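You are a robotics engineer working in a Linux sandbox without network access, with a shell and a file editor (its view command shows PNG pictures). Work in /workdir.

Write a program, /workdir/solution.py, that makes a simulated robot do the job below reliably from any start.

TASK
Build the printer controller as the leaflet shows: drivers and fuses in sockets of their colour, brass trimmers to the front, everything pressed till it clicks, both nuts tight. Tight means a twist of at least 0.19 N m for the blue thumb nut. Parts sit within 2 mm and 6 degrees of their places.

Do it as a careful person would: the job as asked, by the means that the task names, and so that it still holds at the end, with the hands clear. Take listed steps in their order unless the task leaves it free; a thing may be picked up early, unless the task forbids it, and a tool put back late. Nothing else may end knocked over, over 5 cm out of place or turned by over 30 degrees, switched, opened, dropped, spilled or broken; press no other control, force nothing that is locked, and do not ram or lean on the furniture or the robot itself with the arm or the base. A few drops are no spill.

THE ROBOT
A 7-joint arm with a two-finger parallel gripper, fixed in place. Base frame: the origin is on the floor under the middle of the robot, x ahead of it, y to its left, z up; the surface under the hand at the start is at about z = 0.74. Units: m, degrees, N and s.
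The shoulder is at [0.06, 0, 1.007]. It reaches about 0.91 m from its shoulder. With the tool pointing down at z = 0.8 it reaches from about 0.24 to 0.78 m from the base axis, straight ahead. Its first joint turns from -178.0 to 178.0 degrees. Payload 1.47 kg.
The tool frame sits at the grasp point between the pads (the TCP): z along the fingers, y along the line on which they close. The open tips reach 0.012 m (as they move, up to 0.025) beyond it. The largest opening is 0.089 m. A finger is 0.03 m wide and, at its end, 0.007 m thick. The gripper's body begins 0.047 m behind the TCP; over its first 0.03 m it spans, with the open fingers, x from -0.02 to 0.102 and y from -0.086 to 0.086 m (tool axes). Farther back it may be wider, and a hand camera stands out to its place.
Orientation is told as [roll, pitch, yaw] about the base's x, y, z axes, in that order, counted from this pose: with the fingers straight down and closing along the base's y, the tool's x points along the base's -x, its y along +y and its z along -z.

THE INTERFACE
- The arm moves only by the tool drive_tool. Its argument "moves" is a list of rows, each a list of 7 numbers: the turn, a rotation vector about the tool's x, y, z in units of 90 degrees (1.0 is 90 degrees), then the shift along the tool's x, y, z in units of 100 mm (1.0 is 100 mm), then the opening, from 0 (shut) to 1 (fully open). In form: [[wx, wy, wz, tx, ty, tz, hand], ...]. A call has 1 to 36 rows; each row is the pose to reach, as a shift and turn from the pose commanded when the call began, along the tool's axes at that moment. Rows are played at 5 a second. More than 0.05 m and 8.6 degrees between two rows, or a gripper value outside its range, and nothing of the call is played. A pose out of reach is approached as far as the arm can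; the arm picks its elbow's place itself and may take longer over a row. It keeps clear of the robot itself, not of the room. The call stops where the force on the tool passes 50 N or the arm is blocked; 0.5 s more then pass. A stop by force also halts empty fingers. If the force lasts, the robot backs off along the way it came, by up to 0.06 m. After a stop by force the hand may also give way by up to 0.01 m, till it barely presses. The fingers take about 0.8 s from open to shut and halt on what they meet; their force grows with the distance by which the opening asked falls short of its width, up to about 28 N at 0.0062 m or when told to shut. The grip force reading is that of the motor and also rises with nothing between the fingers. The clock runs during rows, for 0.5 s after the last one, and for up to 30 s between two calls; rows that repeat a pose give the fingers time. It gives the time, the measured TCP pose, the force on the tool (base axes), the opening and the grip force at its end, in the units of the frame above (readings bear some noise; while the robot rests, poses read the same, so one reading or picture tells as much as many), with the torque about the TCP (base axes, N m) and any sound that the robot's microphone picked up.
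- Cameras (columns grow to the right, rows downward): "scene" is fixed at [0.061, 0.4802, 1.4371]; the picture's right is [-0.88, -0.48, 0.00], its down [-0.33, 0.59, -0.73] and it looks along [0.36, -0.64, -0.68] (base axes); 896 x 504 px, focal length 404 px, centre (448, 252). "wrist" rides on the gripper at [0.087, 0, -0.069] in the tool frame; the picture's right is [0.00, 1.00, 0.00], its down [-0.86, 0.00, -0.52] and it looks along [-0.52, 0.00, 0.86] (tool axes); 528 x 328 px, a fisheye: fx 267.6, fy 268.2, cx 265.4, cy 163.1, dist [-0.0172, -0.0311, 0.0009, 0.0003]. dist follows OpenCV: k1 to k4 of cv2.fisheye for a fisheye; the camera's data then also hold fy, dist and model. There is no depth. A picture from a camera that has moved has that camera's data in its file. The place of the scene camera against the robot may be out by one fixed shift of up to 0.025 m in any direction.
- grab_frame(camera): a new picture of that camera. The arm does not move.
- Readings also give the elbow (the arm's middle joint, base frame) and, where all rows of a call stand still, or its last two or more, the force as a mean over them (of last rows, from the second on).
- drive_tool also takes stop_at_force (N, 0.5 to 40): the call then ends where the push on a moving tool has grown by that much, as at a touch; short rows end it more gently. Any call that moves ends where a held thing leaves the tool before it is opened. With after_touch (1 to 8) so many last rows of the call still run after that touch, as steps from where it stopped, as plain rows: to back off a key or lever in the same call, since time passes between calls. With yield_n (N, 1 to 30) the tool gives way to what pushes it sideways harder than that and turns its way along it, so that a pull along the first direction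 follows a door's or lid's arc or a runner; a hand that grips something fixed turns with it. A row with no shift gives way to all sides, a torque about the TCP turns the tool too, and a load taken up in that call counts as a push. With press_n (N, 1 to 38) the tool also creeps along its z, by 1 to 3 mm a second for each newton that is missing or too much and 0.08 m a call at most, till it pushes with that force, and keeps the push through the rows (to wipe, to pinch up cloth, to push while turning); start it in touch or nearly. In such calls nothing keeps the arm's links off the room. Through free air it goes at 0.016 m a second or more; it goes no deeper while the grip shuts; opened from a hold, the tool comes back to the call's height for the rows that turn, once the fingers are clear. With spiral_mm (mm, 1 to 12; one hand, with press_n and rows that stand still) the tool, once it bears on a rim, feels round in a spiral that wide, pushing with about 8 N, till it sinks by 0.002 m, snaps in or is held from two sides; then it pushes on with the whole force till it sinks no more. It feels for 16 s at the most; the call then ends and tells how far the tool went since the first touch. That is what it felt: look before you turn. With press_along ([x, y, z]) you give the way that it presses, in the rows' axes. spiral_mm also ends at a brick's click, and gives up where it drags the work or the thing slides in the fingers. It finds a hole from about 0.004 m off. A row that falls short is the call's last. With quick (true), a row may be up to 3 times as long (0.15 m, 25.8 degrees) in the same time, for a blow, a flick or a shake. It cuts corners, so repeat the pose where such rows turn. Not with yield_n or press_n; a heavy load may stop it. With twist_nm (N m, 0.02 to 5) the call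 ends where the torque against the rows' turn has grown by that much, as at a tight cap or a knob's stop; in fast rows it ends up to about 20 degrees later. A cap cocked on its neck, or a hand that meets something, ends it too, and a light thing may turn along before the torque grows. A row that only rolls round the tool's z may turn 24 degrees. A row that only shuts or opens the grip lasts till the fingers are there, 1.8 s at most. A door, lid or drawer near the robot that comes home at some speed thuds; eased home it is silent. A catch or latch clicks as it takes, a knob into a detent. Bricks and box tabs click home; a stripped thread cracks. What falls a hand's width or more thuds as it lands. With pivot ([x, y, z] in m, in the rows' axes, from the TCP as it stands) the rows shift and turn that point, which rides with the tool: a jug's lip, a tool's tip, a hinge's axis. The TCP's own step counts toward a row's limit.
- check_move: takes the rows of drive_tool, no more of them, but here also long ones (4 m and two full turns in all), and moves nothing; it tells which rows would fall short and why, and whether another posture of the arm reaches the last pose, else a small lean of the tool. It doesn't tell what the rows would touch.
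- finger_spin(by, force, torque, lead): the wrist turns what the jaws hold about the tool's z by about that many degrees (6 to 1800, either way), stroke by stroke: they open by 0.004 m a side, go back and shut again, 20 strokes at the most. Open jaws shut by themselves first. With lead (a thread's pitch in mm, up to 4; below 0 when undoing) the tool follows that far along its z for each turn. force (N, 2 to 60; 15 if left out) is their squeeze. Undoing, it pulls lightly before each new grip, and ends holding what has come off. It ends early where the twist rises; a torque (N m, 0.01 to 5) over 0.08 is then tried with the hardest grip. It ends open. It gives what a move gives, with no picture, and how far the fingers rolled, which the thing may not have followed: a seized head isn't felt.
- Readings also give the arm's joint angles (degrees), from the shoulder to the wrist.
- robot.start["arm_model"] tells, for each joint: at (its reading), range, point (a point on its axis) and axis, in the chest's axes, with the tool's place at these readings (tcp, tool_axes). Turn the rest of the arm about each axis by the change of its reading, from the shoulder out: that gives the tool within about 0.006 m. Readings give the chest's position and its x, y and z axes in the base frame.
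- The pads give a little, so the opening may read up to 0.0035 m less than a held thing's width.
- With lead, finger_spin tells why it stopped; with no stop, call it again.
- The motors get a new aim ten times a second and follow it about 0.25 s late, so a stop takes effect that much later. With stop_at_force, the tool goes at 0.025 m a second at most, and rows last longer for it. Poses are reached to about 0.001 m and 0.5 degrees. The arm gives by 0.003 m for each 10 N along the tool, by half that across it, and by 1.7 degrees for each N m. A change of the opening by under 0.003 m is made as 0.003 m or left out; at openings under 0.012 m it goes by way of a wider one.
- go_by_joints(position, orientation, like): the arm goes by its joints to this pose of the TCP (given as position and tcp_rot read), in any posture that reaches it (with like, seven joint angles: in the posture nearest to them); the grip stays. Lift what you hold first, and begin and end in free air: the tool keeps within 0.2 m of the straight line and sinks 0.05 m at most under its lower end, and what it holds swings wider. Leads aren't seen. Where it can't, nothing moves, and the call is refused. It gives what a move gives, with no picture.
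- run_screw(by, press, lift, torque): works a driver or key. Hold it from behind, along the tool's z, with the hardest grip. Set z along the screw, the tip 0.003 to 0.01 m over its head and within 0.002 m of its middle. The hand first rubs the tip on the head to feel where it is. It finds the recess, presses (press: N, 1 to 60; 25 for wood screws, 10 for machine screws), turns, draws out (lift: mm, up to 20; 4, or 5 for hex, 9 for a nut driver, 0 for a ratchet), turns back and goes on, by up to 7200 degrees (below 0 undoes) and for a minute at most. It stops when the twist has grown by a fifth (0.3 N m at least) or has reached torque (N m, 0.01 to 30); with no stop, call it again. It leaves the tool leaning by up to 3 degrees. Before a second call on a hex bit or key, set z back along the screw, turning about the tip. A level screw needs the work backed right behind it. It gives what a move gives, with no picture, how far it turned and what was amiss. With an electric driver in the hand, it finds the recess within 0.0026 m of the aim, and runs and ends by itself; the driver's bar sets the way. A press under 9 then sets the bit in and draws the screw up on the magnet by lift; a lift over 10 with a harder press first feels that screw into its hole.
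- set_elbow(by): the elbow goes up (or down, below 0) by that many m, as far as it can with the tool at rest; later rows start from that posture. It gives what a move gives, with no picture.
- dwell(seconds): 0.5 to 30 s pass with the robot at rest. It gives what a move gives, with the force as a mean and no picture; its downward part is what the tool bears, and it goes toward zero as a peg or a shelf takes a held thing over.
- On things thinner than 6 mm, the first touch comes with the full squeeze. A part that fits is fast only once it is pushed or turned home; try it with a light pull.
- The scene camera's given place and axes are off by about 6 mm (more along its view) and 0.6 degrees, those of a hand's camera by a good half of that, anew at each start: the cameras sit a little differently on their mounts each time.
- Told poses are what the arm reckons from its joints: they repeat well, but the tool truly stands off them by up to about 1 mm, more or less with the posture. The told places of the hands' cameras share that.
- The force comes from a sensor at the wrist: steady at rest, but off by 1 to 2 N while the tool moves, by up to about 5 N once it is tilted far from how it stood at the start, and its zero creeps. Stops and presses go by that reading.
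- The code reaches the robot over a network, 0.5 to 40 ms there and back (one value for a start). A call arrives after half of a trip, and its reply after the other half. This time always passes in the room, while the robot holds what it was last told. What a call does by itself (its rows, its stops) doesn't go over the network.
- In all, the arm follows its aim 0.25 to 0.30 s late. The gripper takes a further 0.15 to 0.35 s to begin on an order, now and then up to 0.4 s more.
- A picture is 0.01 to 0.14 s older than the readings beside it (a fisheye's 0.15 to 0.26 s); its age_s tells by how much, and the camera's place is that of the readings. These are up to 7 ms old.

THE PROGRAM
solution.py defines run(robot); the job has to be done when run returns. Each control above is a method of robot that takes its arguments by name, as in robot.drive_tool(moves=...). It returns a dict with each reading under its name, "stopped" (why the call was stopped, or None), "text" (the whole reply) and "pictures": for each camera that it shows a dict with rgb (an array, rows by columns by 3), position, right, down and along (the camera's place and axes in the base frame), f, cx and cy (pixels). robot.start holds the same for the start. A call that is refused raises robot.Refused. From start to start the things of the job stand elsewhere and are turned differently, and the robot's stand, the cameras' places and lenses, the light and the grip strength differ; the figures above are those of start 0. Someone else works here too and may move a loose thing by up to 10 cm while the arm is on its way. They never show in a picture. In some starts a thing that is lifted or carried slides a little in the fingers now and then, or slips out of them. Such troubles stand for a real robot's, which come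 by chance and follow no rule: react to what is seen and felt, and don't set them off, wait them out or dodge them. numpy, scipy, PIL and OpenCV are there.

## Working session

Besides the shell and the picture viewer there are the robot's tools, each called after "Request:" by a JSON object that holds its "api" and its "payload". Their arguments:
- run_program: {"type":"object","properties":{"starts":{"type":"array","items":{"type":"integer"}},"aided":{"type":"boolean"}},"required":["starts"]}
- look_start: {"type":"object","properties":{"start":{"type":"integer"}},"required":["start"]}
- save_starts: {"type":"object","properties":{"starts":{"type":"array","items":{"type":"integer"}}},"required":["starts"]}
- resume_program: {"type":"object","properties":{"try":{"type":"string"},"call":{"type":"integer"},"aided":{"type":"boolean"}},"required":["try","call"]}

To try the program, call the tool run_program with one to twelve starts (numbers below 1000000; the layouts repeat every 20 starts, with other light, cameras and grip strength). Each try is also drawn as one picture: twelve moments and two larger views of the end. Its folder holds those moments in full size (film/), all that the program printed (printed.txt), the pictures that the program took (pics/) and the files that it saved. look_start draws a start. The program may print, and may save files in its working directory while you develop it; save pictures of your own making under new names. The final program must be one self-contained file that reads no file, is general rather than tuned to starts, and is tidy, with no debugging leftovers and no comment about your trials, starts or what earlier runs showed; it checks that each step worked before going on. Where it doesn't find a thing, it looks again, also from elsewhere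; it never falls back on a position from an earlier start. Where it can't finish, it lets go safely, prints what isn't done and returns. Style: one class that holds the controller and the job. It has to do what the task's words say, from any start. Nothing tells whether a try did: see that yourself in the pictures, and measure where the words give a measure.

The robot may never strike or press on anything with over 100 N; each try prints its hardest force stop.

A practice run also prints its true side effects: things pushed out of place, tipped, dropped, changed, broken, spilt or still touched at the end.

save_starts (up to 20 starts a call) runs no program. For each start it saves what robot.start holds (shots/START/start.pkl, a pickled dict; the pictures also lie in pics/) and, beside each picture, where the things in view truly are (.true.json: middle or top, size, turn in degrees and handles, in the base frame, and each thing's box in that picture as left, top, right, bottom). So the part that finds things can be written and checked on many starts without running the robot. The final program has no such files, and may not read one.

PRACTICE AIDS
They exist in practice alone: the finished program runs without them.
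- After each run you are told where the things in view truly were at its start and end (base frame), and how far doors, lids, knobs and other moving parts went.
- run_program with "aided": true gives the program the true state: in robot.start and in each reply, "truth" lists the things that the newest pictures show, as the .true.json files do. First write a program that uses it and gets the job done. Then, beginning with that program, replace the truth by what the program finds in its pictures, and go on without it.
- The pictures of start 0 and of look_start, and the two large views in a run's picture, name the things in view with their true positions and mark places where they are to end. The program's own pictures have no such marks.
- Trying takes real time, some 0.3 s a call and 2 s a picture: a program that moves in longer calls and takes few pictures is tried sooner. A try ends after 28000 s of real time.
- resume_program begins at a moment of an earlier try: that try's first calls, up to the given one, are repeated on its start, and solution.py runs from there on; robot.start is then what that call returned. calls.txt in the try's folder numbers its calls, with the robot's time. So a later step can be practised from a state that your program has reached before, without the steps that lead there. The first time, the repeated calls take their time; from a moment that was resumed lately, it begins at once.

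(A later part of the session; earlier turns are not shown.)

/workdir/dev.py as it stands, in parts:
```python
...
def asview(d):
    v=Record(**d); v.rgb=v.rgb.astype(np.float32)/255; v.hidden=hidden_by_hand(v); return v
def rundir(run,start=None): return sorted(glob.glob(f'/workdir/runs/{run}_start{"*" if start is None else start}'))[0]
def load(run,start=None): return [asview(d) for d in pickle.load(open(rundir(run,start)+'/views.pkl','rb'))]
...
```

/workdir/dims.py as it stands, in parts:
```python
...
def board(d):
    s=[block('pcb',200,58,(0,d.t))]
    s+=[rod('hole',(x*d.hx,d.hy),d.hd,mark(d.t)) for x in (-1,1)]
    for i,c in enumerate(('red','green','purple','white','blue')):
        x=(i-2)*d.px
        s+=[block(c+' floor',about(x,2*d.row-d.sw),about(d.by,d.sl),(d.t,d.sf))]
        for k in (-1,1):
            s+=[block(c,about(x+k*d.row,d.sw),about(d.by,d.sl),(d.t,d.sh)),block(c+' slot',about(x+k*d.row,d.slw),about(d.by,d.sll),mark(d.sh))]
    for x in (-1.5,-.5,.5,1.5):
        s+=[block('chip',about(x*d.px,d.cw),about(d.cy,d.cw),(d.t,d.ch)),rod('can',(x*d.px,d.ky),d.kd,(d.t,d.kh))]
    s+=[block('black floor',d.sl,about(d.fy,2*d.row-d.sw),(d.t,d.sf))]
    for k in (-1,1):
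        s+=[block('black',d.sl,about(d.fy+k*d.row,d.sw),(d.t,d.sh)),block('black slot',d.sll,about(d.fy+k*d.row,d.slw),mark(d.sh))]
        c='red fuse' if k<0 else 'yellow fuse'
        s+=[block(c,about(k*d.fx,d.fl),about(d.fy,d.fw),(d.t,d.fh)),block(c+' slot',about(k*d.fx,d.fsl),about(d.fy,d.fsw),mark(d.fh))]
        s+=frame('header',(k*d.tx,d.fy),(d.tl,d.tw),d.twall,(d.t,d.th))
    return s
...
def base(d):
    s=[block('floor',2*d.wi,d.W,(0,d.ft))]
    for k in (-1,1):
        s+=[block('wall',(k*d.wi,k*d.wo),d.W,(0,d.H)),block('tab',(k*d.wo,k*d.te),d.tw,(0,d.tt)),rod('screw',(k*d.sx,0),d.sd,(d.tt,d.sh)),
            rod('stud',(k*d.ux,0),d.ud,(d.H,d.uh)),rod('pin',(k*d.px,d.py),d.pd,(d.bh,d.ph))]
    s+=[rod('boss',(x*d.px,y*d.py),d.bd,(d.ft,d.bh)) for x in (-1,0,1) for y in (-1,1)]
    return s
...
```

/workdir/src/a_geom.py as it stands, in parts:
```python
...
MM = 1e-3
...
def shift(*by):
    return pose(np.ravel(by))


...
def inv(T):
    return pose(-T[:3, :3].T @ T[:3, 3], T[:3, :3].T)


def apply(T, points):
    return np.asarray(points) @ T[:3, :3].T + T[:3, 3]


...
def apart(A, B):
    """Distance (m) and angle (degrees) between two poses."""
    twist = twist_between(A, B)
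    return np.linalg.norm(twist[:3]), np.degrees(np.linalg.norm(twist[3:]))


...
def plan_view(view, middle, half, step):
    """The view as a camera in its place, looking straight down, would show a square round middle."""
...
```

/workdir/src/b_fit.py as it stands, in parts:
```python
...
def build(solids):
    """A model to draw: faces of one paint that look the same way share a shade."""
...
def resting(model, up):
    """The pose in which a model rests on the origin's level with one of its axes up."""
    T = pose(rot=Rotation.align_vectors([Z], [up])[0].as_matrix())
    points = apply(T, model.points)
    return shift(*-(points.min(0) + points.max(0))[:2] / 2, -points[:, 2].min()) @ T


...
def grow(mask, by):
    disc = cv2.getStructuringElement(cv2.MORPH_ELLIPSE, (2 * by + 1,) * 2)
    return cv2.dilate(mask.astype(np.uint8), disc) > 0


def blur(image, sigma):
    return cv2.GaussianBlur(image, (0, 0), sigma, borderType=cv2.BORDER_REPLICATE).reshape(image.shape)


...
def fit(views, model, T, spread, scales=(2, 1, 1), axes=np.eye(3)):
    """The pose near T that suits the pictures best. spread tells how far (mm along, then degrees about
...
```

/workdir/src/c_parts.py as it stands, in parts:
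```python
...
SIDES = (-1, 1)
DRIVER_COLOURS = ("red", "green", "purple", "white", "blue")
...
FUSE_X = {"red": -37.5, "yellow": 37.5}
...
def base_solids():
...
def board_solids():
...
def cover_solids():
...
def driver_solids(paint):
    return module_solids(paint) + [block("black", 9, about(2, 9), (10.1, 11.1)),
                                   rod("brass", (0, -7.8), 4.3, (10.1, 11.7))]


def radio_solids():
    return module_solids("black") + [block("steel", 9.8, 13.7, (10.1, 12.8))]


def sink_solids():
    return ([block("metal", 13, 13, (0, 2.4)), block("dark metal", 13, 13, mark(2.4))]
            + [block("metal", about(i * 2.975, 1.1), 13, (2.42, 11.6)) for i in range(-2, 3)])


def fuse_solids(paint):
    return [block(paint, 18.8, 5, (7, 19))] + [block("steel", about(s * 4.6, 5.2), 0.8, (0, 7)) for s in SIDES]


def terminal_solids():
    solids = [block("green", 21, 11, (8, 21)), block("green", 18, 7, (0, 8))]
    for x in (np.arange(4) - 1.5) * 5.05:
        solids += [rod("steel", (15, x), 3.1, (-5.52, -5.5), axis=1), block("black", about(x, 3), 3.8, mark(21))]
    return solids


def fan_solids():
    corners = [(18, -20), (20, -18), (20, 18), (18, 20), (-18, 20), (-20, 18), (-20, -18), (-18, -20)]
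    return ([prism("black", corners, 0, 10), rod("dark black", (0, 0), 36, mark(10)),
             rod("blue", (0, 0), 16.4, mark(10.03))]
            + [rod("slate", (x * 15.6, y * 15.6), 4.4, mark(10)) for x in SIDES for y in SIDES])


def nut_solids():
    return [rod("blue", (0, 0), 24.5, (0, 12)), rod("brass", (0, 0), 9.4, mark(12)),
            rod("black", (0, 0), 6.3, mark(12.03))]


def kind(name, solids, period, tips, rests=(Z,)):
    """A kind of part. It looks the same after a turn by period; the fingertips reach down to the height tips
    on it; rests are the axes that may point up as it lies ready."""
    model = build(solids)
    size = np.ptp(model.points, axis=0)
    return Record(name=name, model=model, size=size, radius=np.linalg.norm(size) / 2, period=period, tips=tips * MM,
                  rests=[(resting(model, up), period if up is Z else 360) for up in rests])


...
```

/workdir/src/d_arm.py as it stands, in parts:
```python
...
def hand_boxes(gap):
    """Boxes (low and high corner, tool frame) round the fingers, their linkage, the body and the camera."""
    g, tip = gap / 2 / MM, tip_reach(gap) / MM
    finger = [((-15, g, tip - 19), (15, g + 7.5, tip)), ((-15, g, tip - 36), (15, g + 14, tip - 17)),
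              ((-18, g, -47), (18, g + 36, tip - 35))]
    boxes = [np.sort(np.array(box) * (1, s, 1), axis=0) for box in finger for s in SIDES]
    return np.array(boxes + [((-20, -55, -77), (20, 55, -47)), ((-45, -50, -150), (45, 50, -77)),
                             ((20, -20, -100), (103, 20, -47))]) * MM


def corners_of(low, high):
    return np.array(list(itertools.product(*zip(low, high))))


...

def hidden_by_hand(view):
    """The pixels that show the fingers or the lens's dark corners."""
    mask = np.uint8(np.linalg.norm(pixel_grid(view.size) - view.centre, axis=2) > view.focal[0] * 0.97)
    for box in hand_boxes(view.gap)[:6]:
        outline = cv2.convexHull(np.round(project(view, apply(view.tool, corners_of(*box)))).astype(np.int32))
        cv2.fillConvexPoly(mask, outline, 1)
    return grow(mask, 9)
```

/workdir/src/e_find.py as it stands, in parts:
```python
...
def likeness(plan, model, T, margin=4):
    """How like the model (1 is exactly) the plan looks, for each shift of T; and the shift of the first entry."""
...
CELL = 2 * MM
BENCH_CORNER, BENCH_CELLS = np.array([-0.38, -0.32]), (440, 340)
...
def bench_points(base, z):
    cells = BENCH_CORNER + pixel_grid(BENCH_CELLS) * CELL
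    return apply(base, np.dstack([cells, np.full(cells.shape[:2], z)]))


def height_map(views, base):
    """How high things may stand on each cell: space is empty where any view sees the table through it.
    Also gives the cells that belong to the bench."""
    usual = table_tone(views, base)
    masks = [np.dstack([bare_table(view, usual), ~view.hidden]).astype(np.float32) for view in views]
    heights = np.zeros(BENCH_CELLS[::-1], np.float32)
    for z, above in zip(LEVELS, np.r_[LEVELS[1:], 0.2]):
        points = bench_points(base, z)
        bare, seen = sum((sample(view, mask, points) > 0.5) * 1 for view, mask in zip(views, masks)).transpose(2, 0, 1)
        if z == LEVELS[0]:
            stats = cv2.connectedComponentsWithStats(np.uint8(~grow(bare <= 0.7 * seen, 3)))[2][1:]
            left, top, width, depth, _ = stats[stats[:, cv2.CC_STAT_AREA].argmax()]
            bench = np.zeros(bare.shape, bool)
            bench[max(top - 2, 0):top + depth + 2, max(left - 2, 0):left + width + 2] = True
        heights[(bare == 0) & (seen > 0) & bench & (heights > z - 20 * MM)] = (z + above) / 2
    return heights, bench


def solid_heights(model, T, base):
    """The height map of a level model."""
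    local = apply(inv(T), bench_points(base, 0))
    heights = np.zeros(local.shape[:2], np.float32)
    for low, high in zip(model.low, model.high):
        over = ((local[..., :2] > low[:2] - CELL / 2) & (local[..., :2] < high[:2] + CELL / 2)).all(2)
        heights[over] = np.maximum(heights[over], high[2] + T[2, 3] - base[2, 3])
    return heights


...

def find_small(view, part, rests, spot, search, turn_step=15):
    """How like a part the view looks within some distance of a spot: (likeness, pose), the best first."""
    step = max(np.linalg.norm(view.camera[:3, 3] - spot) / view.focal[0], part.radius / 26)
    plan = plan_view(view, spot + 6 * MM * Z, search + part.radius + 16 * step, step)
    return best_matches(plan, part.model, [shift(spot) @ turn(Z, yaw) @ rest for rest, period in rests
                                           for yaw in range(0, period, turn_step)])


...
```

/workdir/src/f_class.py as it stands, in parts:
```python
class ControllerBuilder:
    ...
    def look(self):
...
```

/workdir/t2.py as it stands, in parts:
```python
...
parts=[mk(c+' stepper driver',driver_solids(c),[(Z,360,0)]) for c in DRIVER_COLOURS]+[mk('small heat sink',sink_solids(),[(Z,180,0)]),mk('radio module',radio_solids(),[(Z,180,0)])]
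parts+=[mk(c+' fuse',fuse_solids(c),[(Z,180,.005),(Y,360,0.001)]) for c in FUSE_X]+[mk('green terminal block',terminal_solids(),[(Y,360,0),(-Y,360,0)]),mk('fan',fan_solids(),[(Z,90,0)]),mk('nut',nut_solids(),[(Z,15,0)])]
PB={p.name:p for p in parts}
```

View /workdir/v/a.png

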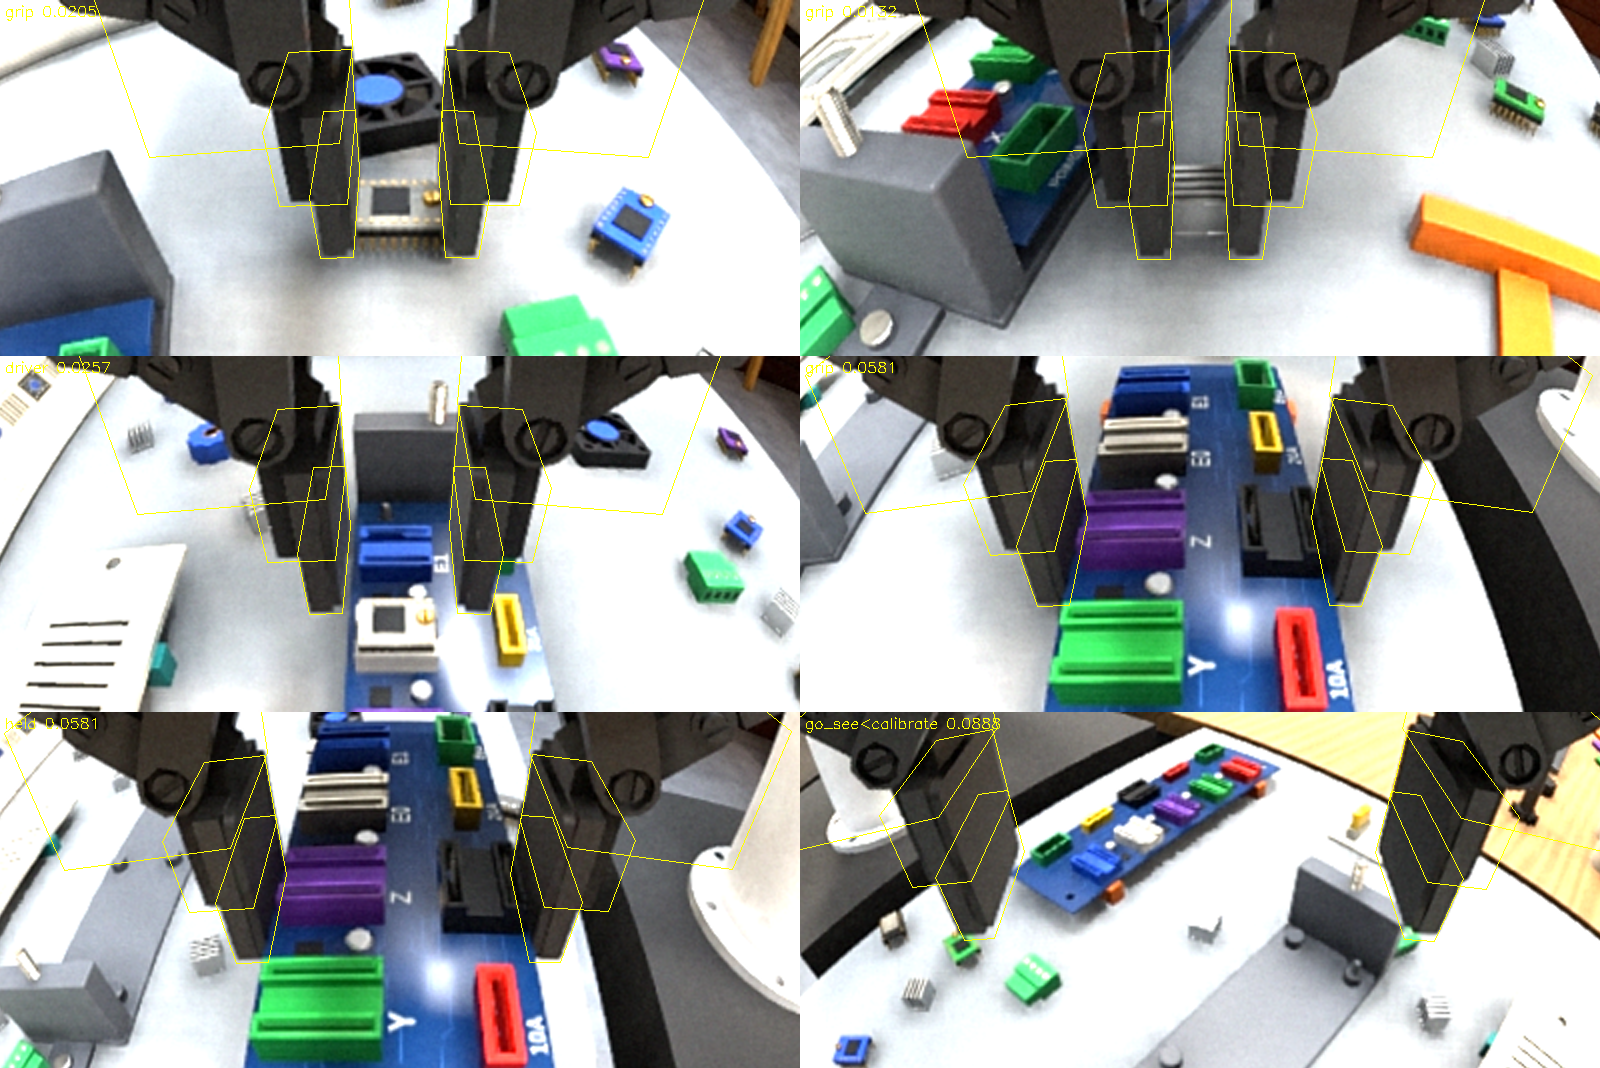

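```bash
cd /workdir && python3 - <<'E'
import json
for s,n in ((0,'red fuse'),(13,'red fuse'),(13,'green terminal block'),(4,'red fuse'),(11,'yellow fuse'),(0,'green terminal block')):
    print([{k:t[k] for k in ('size','tilt','foot_top_z')} for t in json.load(open(f'shots/{s}/pics/000_scene.true.json'))['things'] if t['name']==n])
s=open('src/d_arm.py').read()
a=s.index("    finger = ["); b=s.index("def corners_of")
s=s[:a]+'''    finger = [((-15, g, tip - 19), (15, g + 7.5, tip)), ((-15, g, tip - 45), (15, g + 12.5, tip - 17)),
              ((-17, g, tip - 58), (17, g + 20, tip - 42)), ((-19, g, -55), (19, g + 38, tip - 52))]
    boxes = [np.sort(np.array(box) * (1, s, 1), axis=0) for box in finger for s in SIDES]
    return np.array(boxes + [((-26, -62, -77), (26, 62, -44)), ((-52, -55, -150), (52, 55, -77)),
                             ((20, -26, -100), (108, 26, -44))]) * MM


def hand_points(gap):
    """Points that fill the hand's boxes."""
    return np.concatenate([list(itertools.product(*(np.linspace(a, b, min(9, 2 + int((b - a) / (4 * MM))))
                                                    for a, b in box.T))) for box in hand_boxes(gap)])


'''+s[b:]
s=s.replace("def hidden_by_hand(view):","def hidden_by_hand(view, margin):").replace("hand_boxes(view.gap)[:6]","hand_boxes(view.gap)[:8]").replace("return grow(mask, 9)","return grow(mask, margin)")
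open('src/d_arm.py','w').write(s)
s=open('dev.py').read().replace("v.hidden=hidden_by_hand(v); return v","v.hidden=hidden_by_hand(v,2); return v").replace("v.hidden=hidden_by_hand(v)\n","v.hidden=hidden_by_hand(v,2)\n")
open('dev.py','w').write(s)

s=open('src/e_find.py').read()
a=s.index("def solid_heights("); b=s.index("def find_small(")
s=s[:a]+'''def cells_of(points, base):
    """Row and column of the cells under points."""
    cells = np.round((apply(inv(base), points)[..., :2] - BENCH_CORNER) / CELL).astype(int)
    return tuple(np.clip(cells[..., i], 0, BENCH_CELLS[i] - 1) for i in (1, 0))


def solid_heights(model, T, base):
    """The height map of a model."""
    heights = np.zeros(BENCH_CELLS[::-1], np.float32)
    solids = [apply(T, corners_of(*box)) for box in zip(model.low, model.high)]
    for corners in sorted(solids, key=lambda corners: corners[:, 2].max()):
        outline = cv2.convexHull(np.int32(np.c_[cells_of(corners, base)[::-1]]))
        cv2.fillConvexPoly(heights, outline, corners[:, 2].max() - base[2, 3])
    return heights


def spots_on(taken, base):
    """Points that cover the small things in a map of taken cells, each with the area of its patch."""
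    taken = np.uint8(grow(~grow(~taken, 2), 2))
    _, patch, stats, _ = cv2.connectedComponentsWithStats(taken, connectivity=4)
    inside = cv2.distanceTransform(taken, cv2.DIST_L2, 5) * CELL
    inside = blur(inside * ~grow(inside > 34 * MM, 20), 1)
    points, spots = bench_points(base, 0), []
    while inside.max() > 4 * MM:
        cell = np.unravel_index(inside.argmax(), inside.shape)
        spots.append(Record(at=points[cell], area=stats[patch[cell], cv2.CC_STAT_AREA] * CELL ** 2))
        inside[np.linalg.norm(points - points[cell], axis=2) < max(15 * MM, 1.3 * inside.max())] = 0
    return spots


'''+s[b:]
s=s.replace("    return heights, bench\n","    return heights\n").replace('''through it.
    Also gives the cells that belong to the bench."""''','''through it."""''')
s+='''

def likeness_at(views, part, T):
    """How like the part at this very pose the views look."""
    spot = middle_of(part, T) * (1, 1, 0) + T[2, 3] * Z
    rest = [(shift(-spot) @ T, 1)]
    scores = []
    for view in views:
        step = max(np.linalg.norm(view.camera[:3, 3] - spot) / view.focal[0], part.radius / 26)
        plan = plan_view(view, spot + 6 * MM * Z, part.radius + 16 * step, step)
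        field, (x, y) = likeness(plan, part.model, T)
        scores.append(field[max(-y - 1, 0):2 - y, max(-x - 1, 0):2 - x].max())
    return float(np.mean(scores))


def recognise(views, part, rests, spot, search):
    """The pose of a part near a spot that suits close views best, with its fit and likeness; or None."""
    guesses = sorted((match for view in views for match in find_small(view, part, rests, spot, search, 10)),
                     key=lambda match: -match[0])
    tried, found = [], []
    for likeness_, T in guesses:
        if len(tried) < 5 and likeness_ > 0.6 * guesses[0][0] and all(apart(T, S)[1] > 22 for S in tried):
            tried.append(T)
            loose = (2, 2, 3, 2, 2, 6) if T[2, 2] > 0.9 else (2, 2, 3, 10, 10, 6)
            if result := fit(views, part.model, T, loose):
                result.likeness = likeness_at(views, part, result.pose)
                found.append(result)
    return max(found, key=lambda result: result.score + result.likeness, default=None)
'''
s=s.replace('''    spot = middle_of(part, T) * (1, 1, 0) + T[2, 3] * Z
    rest = [(shift(-spot) @ T, 1)]
    scores = []
    for view in views:
        step = max(np.linalg.norm(view.camera[:3, 3] - spot) / view.focal[0], part.radius / 26)
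        plan = plan_view(view, spot + 6 * MM * Z, part.radius + 16 * step, step)
        field, (x, y) = likeness(plan, part.model, T)
''','''    scores = []
    for view in views:
        field, (x, y) = likeness(plan_of(view, part, apply(T, part.middle), 0), part.model, T)
''')
s=s.replace('''    step = max(np.linalg.norm(view.camera[:3, 3] - spot) / view.focal[0], part.radius / 26)
    plan = plan_view(view, spot + 6 * MM * Z, search + part.radius + 16 * step, step)
''','''    plan = plan_of(view, part, spot + 6 * MM * Z, search)
''')
s=s.replace("def find_small(",'''def plan_of(view, part, middle, search):
    step = max(np.linalg.norm(view.camera[:3, 3] - middle) / view.focal[0], part.radius / 26)
    return plan_view(view, middle, search + part.radius + 16 * step, step)


def find_small(''').replace("likeness_,","score,").replace("likeness_ >","score >")
open('src/e_find.py','w').write(s)

s=open('src/c_parts.py').read()
a=s.index("def kind(")
s=s[:a]+'''def kind(name, solids, period, tips, entry, rests=(Z,)):
    """A kind of part. It looks the same after a turn by period. The fingertips reach down to the height tips
    on it, and it meets its place at entry over its seat. rests are the axes that may point up as it lies ready."""
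    model = build(solids)
    low, high = model.points.min(0), model.points.max(0)
    return Record(name=name, model=model, size=high - low, middle=(low + high) / 2, period=period,
                  radius=np.linalg.norm(high - low) / 2, tips=tips * MM, entry=entry * MM,
                  rests=[(resting(model, up), period if up is Z else 360) for up in rests])


BASE = build(base_solids())
BOARD = kind("board", board_solids(), 360, -4, 5)
COVER = kind("cover", cover_solids(), 180, -4, 15)
DRIVERS = [kind(paint + " driver", driver_solids(paint), 360, 7, 6) for paint in DRIVER_COLOURS]
SINK = kind("heat sink", sink_solids(), 180, 3, 2)
FUSES = [kind(paint + " fuse", fuse_solids(paint), 180, 10, 7, (Z, Y)) for paint in FUSE_X]
RADIO = kind("radio module", radio_solids(), 180, 7, 6)
TERMINAL = kind("terminal block", terminal_solids(), 360, 11, 8, (Z, Y, -Y))
FAN = kind("fan", fan_solids(), 90, 5, 4)
NUT = kind("thumb nut", nut_solids(), 15, 3, 11)
SMALL_PARTS = [*DRIVERS, SINK, *FUSES, RADIO, TERMINAL, FAN, NUT]
'''
open('src/c_parts.py','w').write(s)
E
```

```text
[{'size': [0.019, 0.005, 0.019], 'tilt': 0, 'foot_top_z': [0.745, 0.764]}]
[{'size': [0.019, 0.005, 0.019], 'tilt': 90, 'foot_top_z': [0.74, 0.745]}]
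[{'size': [0.021, 0.011, 0.021], 'tilt': 90, 'foot_top_z': [0.74, 0.751]}]
[{'size': [0.019, 0.005, 0.019], 'tilt': 116, 'foot_top_z': [0.74, 0.753]}]
[{'size': [0.019, 0.005, 0.019], 'tilt': 109, 'foot_top_z': [0.74, 0.754]}]
[{'size': [0.021, 0.011, 0.021], 'tilt': 95, 'foot_top_z': [0.74, 0.753]}]
```

```bash
cd /workdir && ls && cat mk.sh && wc -l src/*.py && cat src/a_geom.py src/b_fit.py
```

```text
__pycache__
base.py
cal3.pkl
dev.py
dev0.py
dims.py
mk.sh
old
pics
runs
shots
solution.py
src
start0
t.py
t2.py
v
vw.py
x1.py
#!/bin/bash
# mk.sh [extra files]: solution.py = src/[a-y]_*.py + extras
cd /workdir; cat src/[a-y]_*.py "$@" > solution.py; python3 -m py_compile solution.py
  122 src/a_geom.py
  248 src/b_fit.py
  125 src/c_parts.py
   82 src/d_arm.py
  187 src/e_find.py
  123 src/f_class.py
   44 src/z_dev.py
  931 total
import itertools
from types import SimpleNamespace as Record

import cv2
import numpy as np
from scipy.optimize import least_squares
from scipy.spatial.transform import Rotation

MM = 1e-3
X, Y, Z = np.eye(3)


# ---------------------------------------------------------------- poses (4 x 4, metres)

def pose(at=(0, 0, 0), rot=np.eye(3)):
    T = np.eye(4)
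    T[:3, :3], T[:3, 3] = rot, at
    return T


def shift(*by):
    return pose(np.ravel(by))


def turn(axis, degrees):
    return pose(rot=Rotation.from_rotvec(np.multiply(axis, degrees), degrees=True).as_matrix())


DOWN = turn(X, 180)


def inv(T):
    return pose(-T[:3, :3].T @ T[:3, 3], T[:3, :3].T)


def apply(T, points):
    return np.asarray(points) @ T[:3, :3].T + T[:3, 3]


def nudge(T, twist):
    """T shifted along the outer axes and turned about its own origin."""
    return pose(T[:3, 3] + twist[:3], Rotation.from_rotvec(twist[3:]).as_matrix() @ T[:3, :3])


def twist_between(A, B):
    """The twist that nudges A into B."""
    return np.r_[B[:3, 3] - A[:3, 3], Rotation.from_matrix(B[:3, :3] @ A[:3, :3].T).as_rotvec()]


def apart(A, B):
    """Distance (m) and angle (degrees) between two poses."""
    twist = twist_between(A, B)
    return np.linalg.norm(twist[:3]), np.degrees(np.linalg.norm(twist[3:]))


def heading(vector):
    return np.degrees(np.arctan2(vector[1], vector[0]))


def level(T, z):
    """T set level at a height."""
    return shift(*T[:2, 3], z) @ turn(Z, heading(T[:3, 0]))


def wrap(degrees):
    return (degrees + 180) % 360 - 180


def unit(vector):
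    return vector / np.linalg.norm(vector, axis=-1, keepdims=True)


# ---------------------------------------------------------------- views (a fisheye, or with no lens a pinhole)

def project(view, points):
    """Pixels of points in the base frame."""
    p = apply(inv(view.camera), points)
    r = np.hypot(p[..., 0], p[..., 1]) + 1e-12
    angle = np.minimum(np.arctan2(r, p[..., 2]), 1.5)
    bent = np.tan(angle) if view.lens is None else angle * np.polyval(view.lens, angle ** 2)
    return view.centre + view.focal * p[..., :2] * (bent / r)[..., None]


def rays(view, pixels):
    """Unit directions in the base frame through pixels."""
    p = (np.asarray(pixels, float) - view.centre) / view.focal
    bent = np.hypot(p[..., 0], p[..., 1]) + 1e-12
    angle = np.arctan(bent)
    for _ in range(0 if view.lens is None else 6):
        angle = np.minimum(bent / np.polyval(view.lens, angle ** 2), 1.5)
    local = np.concatenate([p * (np.sin(angle) / bent)[..., None], np.cos(angle)[..., None]], -1)
    return local @ view.camera[:3, :3].T


def on_level(view, pixels, z):
    """Where the rays through pixels meet the level z."""
    ray, eye = rays(view, pixels), view.camera[:3, 3]
    return eye + ray * ((z - eye[2]) / np.minimum(ray[..., 2], -0.05))[..., None]


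def sample(view, image, points, outside=0):
    """What an image of this view shows at a grid of points."""
    uv = project(view, points).astype(np.float32)
    return cv2.remap(image, uv[..., 0], uv[..., 1], cv2.INTER_LINEAR, borderValue=(outside,) * 3)



def pixel_grid(size):
    return np.dstack(np.meshgrid(np.arange(size[0]), np.arange(size[1])))


def plan_view(view, middle, half, step):
    """The view as a camera in its place, looking straight down, would show a square round middle."""
    eye, n = view.camera[:3, 3], int(2 * half / step)
    plan = Record(camera=shift(eye) @ DOWN, focal=(eye[2] - middle[2]) / step, lens=None, size=(n, n), step=step,
                  centre=(n - 1) / 2 + (eye - middle)[:2] * (1, -1) / step)
    points = on_level(plan, pixel_grid(plan.size), middle[2])
    coarser = step * view.focal[0] / np.linalg.norm(eye - middle)
    plan.rgb = sample(view, blur(view.rgb, 0.4 * coarser), points)
    plan.hidden = sample(view, view.hidden.astype(np.float32), points, outside=1) > 0
    plan.softness = np.hypot(view.softness / coarser, 0.4)
    return plan

# ---------------------------------------------------------------- solid models

def prism(paint, outline, low, high, axis=2):
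    """A solid over an anticlockwise outline, from low to high along an axis (all in mm)."""
    outline = np.asarray(outline, float)
    ring = [np.roll(np.c_[outline, np.full(len(outline), h)], axis + 1, axis=1) * MM for h in (low, high)]
    faces = [ring[1], ring[0][::-1]]
    if high - low > 0.1:
        faces += [np.array([ring[0][i - 1], ring[0][i], ring[1][i], ring[1][i - 1]]) for i in range(len(outline))]
    return Record(paint=paint, faces=faces, low=ring[0].min(0), high=ring[1].max(0))


def block(paint, x, y, z):
    """A box; a side is (from, to), or one length about zero."""
    x, y, z = (sorted(side) if np.ndim(side) else (-side / 2, side / 2) for side in (x, y, z))
    return prism(paint, [(x[0], y[0]), (x[1], y[0]), (x[1], y[1]), (x[0], y[1])], *z)


def rod(paint, at, across, span, axis=2):
    angles = np.linspace(0, 2 * np.pi, 16, endpoint=False)
    return prism(paint, np.add(at, across / 2 * np.c_[np.cos(angles), np.sin(angles)]), *span, axis)


def about(middle, length):
    return middle - length / 2, middle + length / 2


def mark(height):
    """The span of a flat mark on a face at this height."""
    return height, height + 0.02


def frame(paint, at, size, wall, z):
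    """Four walls round a rectangular opening; size is taken over the walls."""
    (x, y), (w, d) = at, size
    return ([block(paint, about(x, w), about(y + s * (d - wall) / 2, wall), z) for s in (-1, 1)]
            + [block(paint, about(x + s * (w - wall) / 2, wall), about(y, d - 2 * wall), z) for s in (-1, 1)])


def build(solids):
    """A model to draw: faces of one paint that look the same way share a shade."""
    shades, faces, points = {}, [], []
    for index, solid in enumerate(solids):
        for corners in solid.faces:
            after = np.roll(corners, -1, 0)
            normal = unit(np.cross(corners, after).sum(0))
            main = int(np.argmax(np.abs(normal) + [1e-6, 0, 0]))
            shade = shades.setdefault((solid.paint, "-+"[int(normal[main] > 0)] + "xyz"[main]), len(shades) + 1)
            first = len(points)
            for a, b in zip(corners, after):
                points += list(np.linspace(a, b, 1 + int(np.linalg.norm(b - a) / (8 * MM)), endpoint=False))
            faces.append((index, shade, slice(first, len(points)), normal, normal @ corners[0]))
    solid, shade, span, normal, offset = zip(*faces)
    return Record(points=np.array(points), solid=np.array(solid), shade=np.array((0,) + shade), span=span,
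                  normal=np.array(normal), offset=np.array(offset), shades=shades,
                  low=np.array([s.low for s in solids]), high=np.array([s.high for s in solids]))


def resting(model, up):
    """The pose in which a model rests on the origin's level with one of its axes up."""
    T = pose(rot=Rotation.align_vectors([Z], [up])[0].as_matrix())
    points = apply(T, model.points)
    return shift(*-(points.min(0) + points.max(0))[:2] / 2, -points[:, 2].min()) @ T


def back_to_front(model, eye):
    """The faces turned to the eye (in the model's frame), in the order in which to paint them."""
    low, high = model.low[:, None], model.high[:, None]
    below = high <= model.low + 1e-7
    above = low >= model.high - 1e-7
    cannot_hide = ((below & (eye >= high)) | (above & (eye <= low))).any(-1)
    hides = ~cannot_hide & cannot_hide.T
    waiting = hides.sum(1) - 0.1 * np.linalg.norm((model.low + model.high) / 2 - eye, axis=1)
    rank = np.zeros(len(waiting))
    for step in range(len(waiting)):
        solid = np.argmin(waiting)
        rank[solid], waiting[solid] = step, np.inf
        waiting -= hides[:, solid]
    facing = np.flatnonzero(model.normal @ eye > model.offset)
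    return facing[np.argsort(rank[model.solid[facing]], kind="stable")]


def draw(view, model, T, window=None, fine=1):
    """Face numbers (0 is none) in a window (left, top, right, bottom) of the view."""
    left, top, right, bottom = window or (0, 0, *view.size)
    uv = project(view, apply(T, model.points))
    uv = np.round((((uv - (left, top) + 0.5) * fine) - 0.5) * 16).astype(np.int32)
    image = np.zeros(((bottom - top) * fine, (right - left) * fine), np.uint16)
    for face in back_to_front(model, apply(inv(T), view.camera[:3, 3])):
        cv2.fillPoly(image, [uv[model.span[face]]], int(face) + 1, shift=4)
    return image


def window_round(view, points, margin):
    uv = project(view, points)
    low = np.clip(np.floor(uv.min(0) - margin), 0, view.size)
    high = np.clip(np.ceil(uv.max(0) + margin), 0, view.size)
    return tuple(int(v) for v in (*low, *high))


def grow(mask, by):
    disc = cv2.getStructuringElement(cv2.MORPH_ELLIPSE, (2 * by + 1,) * 2)
    return cv2.dilate(mask.astype(np.uint8), disc) > 0


def blur(image, sigma):
    return cv2.GaussianBlur(image, (0, 0), sigma, borderType=cv2.BORDER_REPLICATE).reshape(image.shape)


# ---------------------------------------------------------------- fitting a model to a picture

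def coverage(view, model, faces, fine):
    """The share of each pixel that each shade covers, as blurred as the camera shows it."""
    h, w = faces.shape[0] // fine, faces.shape[1] // fine
    shade = model.shade[faces]
    present = np.flatnonzero(np.bincount(shade.ravel()))
    column = np.zeros(present[-1] + 1, int)
    column[present] = np.arange(len(present))
    cell = (np.arange(h * fine) // fine)[:, None] * w + np.arange(w * fine) // fine
    count = np.bincount((cell * len(present) + column[shade]).ravel(), minlength=w * h * len(present))
    return present, blur(count.reshape(h, w, -1).astype(np.float32) / fine ** 2, view.softness)


def pixel_flow(view, model, T, faces, window, used):
    """How each used pixel of the drawn model moves with a twist of its pose."""
    left, top, right, bottom = window
    ray = rays(view, np.dstack(np.meshgrid(np.arange(left, right), np.arange(top, bottom))))
    eye = view.camera[:3, 3]
    normals = np.r_[[Z], model.normal @ T[:3, :3].T]
    gaps = np.r_[0, model.offset + normals[1:] @ (T[:3, 3] - eye)]
    depth = np.where(faces > 0, gaps[faces] / np.minimum((ray * normals[faces]).sum(-1), -1e-3), 9)
    depth = np.clip(depth, 0.02, 9).astype(np.float32)
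    close, wide = (cv2.erode(depth, np.ones((size, size), np.uint8)) for size in (3, 25))
    point = eye + ray[used] * np.minimum(np.where(close < 9, close, wide), 1)[used, None]
    pixel = project(view, point)
    flow = np.stack([project(view, point + 1e-5 * axis) - pixel for axis in (X, Y, Z)], -1) / 1e-5
    return np.concatenate([flow, np.cross((point - T[:3, 3])[:, None], flow)], -1)


def compare(view, model, T, scale=1.0, tile=36):
    """Draws the model at T and compares its edges with the picture's. Light and glare are unknown, so
    each shade gets the colour that suits the picture best, tile by tile.

    Gives the normal equations of a step of the pose, the shades' colours, and how much of the edges
    round the model is explained; None if too little of the model is in sight."""
    reach = int(2 + 2 * scale)
    window = left, top, right, bottom = window_round(view, apply(T, model.points), 2 * reach + 2)
    w, h = right - left, bottom - top
    if min(w, h) < 12:
        return None
    fine = 4 if w * h < 20000 else 3
    faces = draw(view, model, T, window, fine)
    coarse = faces[fine // 2::fine, fine // 2::fine]
    free = ~view.hidden[top:bottom, left:right]
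    used = grow(coarse > 0, reach) & free
    if (used & (coarse > 0)).sum() < 30:
        return None
    present, cover = coverage(view, model, faces, fine)
    picture = view.rgb[top:bottom, left:right]
    weight = free.astype(np.float32)[..., None]
    near, far = (blur(weight, s * scale) + 1e-6 for s in (0.6, 2.2))

    def edges(image):
        image = blur(image * weight, 0.6 * scale)
        return image / near - blur(image, 2.12 * scale) / far

    basis, seen, cover = edges(cover), edges(picture)[used], cover[used]
    row, col = np.nonzero(used)
    slope = np.stack([basis[row, np.minimum(col + 1, w - 1)] - basis[row, np.maximum(col - 1, 0)],
                      basis[np.minimum(row + 1, h - 1), col] - basis[np.maximum(row - 1, 0), col]], -1) / 2
    basis, area = basis[used], cover.sum(0)
    plain = (cover.T @ picture[used]) / (area[:, None] + 1e-3)
    flow = pixel_flow(view, model, T, coarse, window, used)

    size = tile * max(1, scale / 2)
    across, down = (max(1, int(length / size)) for length in (w, h))
    tiles = row * down // h * across + col * across // w
    information, pull, left_over, tint = np.zeros((6, 6)), np.zeros(6), 0.0, np.zeros_like(plain)
    for number in np.unique(tiles):
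        here = tiles == number
        shades = np.abs(basis[here]).max(0) > 2e-3
        A, b = basis[here][:, shades], seen[here]
        trust = np.ones((len(b), 1))
        for _ in range(2):
            solver = np.linalg.inv((A * trust).T @ A + 0.01 * np.eye(shades.sum()))
            colours = solver @ ((A * trust).T @ b + 0.01 * plain[shades])
            miss = b - A @ colours
            error = (miss ** 2).sum(1)
            trust = 1 / (1 + error / (6 * error.mean() + 1e-5))[:, None]
        jacobian = -(colours.T @ slope[here][:, shades]) @ flow[here]
        flat = jacobian.reshape(len(b), -1)
        jacobian = (flat - A @ (solver @ ((A * trust).T @ flat))).reshape(-1, 6)
        noise = 10 * scale ** 2 * (error.mean() + 0.1 * (b ** 2).sum(1).mean() + 2e-5)
        weighted = jacobian * np.repeat(trust, 3, 0) / noise
        information += weighted.T @ jacobian
        pull += weighted.T @ miss.ravel()
        left_over += error.sum()
        tint[shades] += cover[here][:, shades].sum(0)[:, None] * colours
    names = [next((name for name, n in model.shades.items() if n == shade), None) for shade in present]
    energy = float((seen ** 2).sum())
    return Record(pose=T, information=information, pull=pull, gain=energy - left_over, score=1 - left_over / energy,
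                  colours=dict(zip(names, tint / (area[:, None] + 1e-3))), areas=dict(zip(names, area)),
                  sight=(used & (coarse > 0)).sum() / (coarse > 0).sum())


def fit(views, model, T, spread, scales=(2, 1, 1), axes=np.eye(3)):
    """The pose near T that suits the pictures best. spread tells how far (mm along, then degrees about
    the given axes) it may be expected to lie off."""
    both = np.kron(np.eye(2), axes)
    prior = both @ np.diag(np.r_[np.multiply(spread[:3], MM), np.radians(spread[3:])] ** -2.0) @ both.T
    start = T
    for scale in scales:
        for _ in range(4):
            results = [result for view in views if (result := compare(view, model, T, scale))]
            if not results:
                return None
            information = sum(result.information for result in results)
            pull = sum(result.pull for result in results) - prior @ twist_between(start, T)
            step = np.linalg.solve(information + prior, pull)
            before, after = (project(views[0], apply(S, model.points)) for S in (T, nudge(T, step)))
            moved = np.abs(after - before).max()
            T = nudge(T, step * min(1, 3 * scale / (moved + 1e-9)))
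            if moved < 0.12 * scale:
                break
    return Record(pose=T, information=information, score=np.mean([result.score for result in results]))


def solve_mount(views, model, T, mount, told):
    """The camera's mount and the pose of a level thing at T's height that make all views of it agree."""
    arm_error = np.diag(np.r_[[0.3 * MM] * 3, [0.0015] * 3] ** 2)
    doubt = np.r_[[4 * MM] * 3, [0.008] * 3, 1, 1, 0.05 * MM, 0.001, 0.001, 1]
    for scales in ((4, 3, 2), (2, 1), (1,)):
        sightings = []
        for view in views:
            view.camera = view.tool @ mount
            result = fit([view], model, T, np.multiply((2, 2, 2, 0.4, 0.4, 0.4), scales[0]), scales)
            if result:
                weight = np.linalg.inv(np.linalg.inv(result.information + np.eye(6)) + arm_error)
                sightings.append((view.tool, inv(view.camera) @ result.pose, np.linalg.cholesky(weight).T))

        def misses(x):
            return np.concatenate([x / doubt] + [w @ twist_between(nudge(T, x[6:]), tool @ nudge(told, x[:6]) @ seen)
                                                 for tool, seen, w in sightings])

        x = least_squares(misses, np.zeros(12), x_scale=MM, loss="soft_l1").x
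        mount, T = nudge(told, x[:6]), level(nudge(T, x[6:]), T[2, 3])
    return mount, T
```

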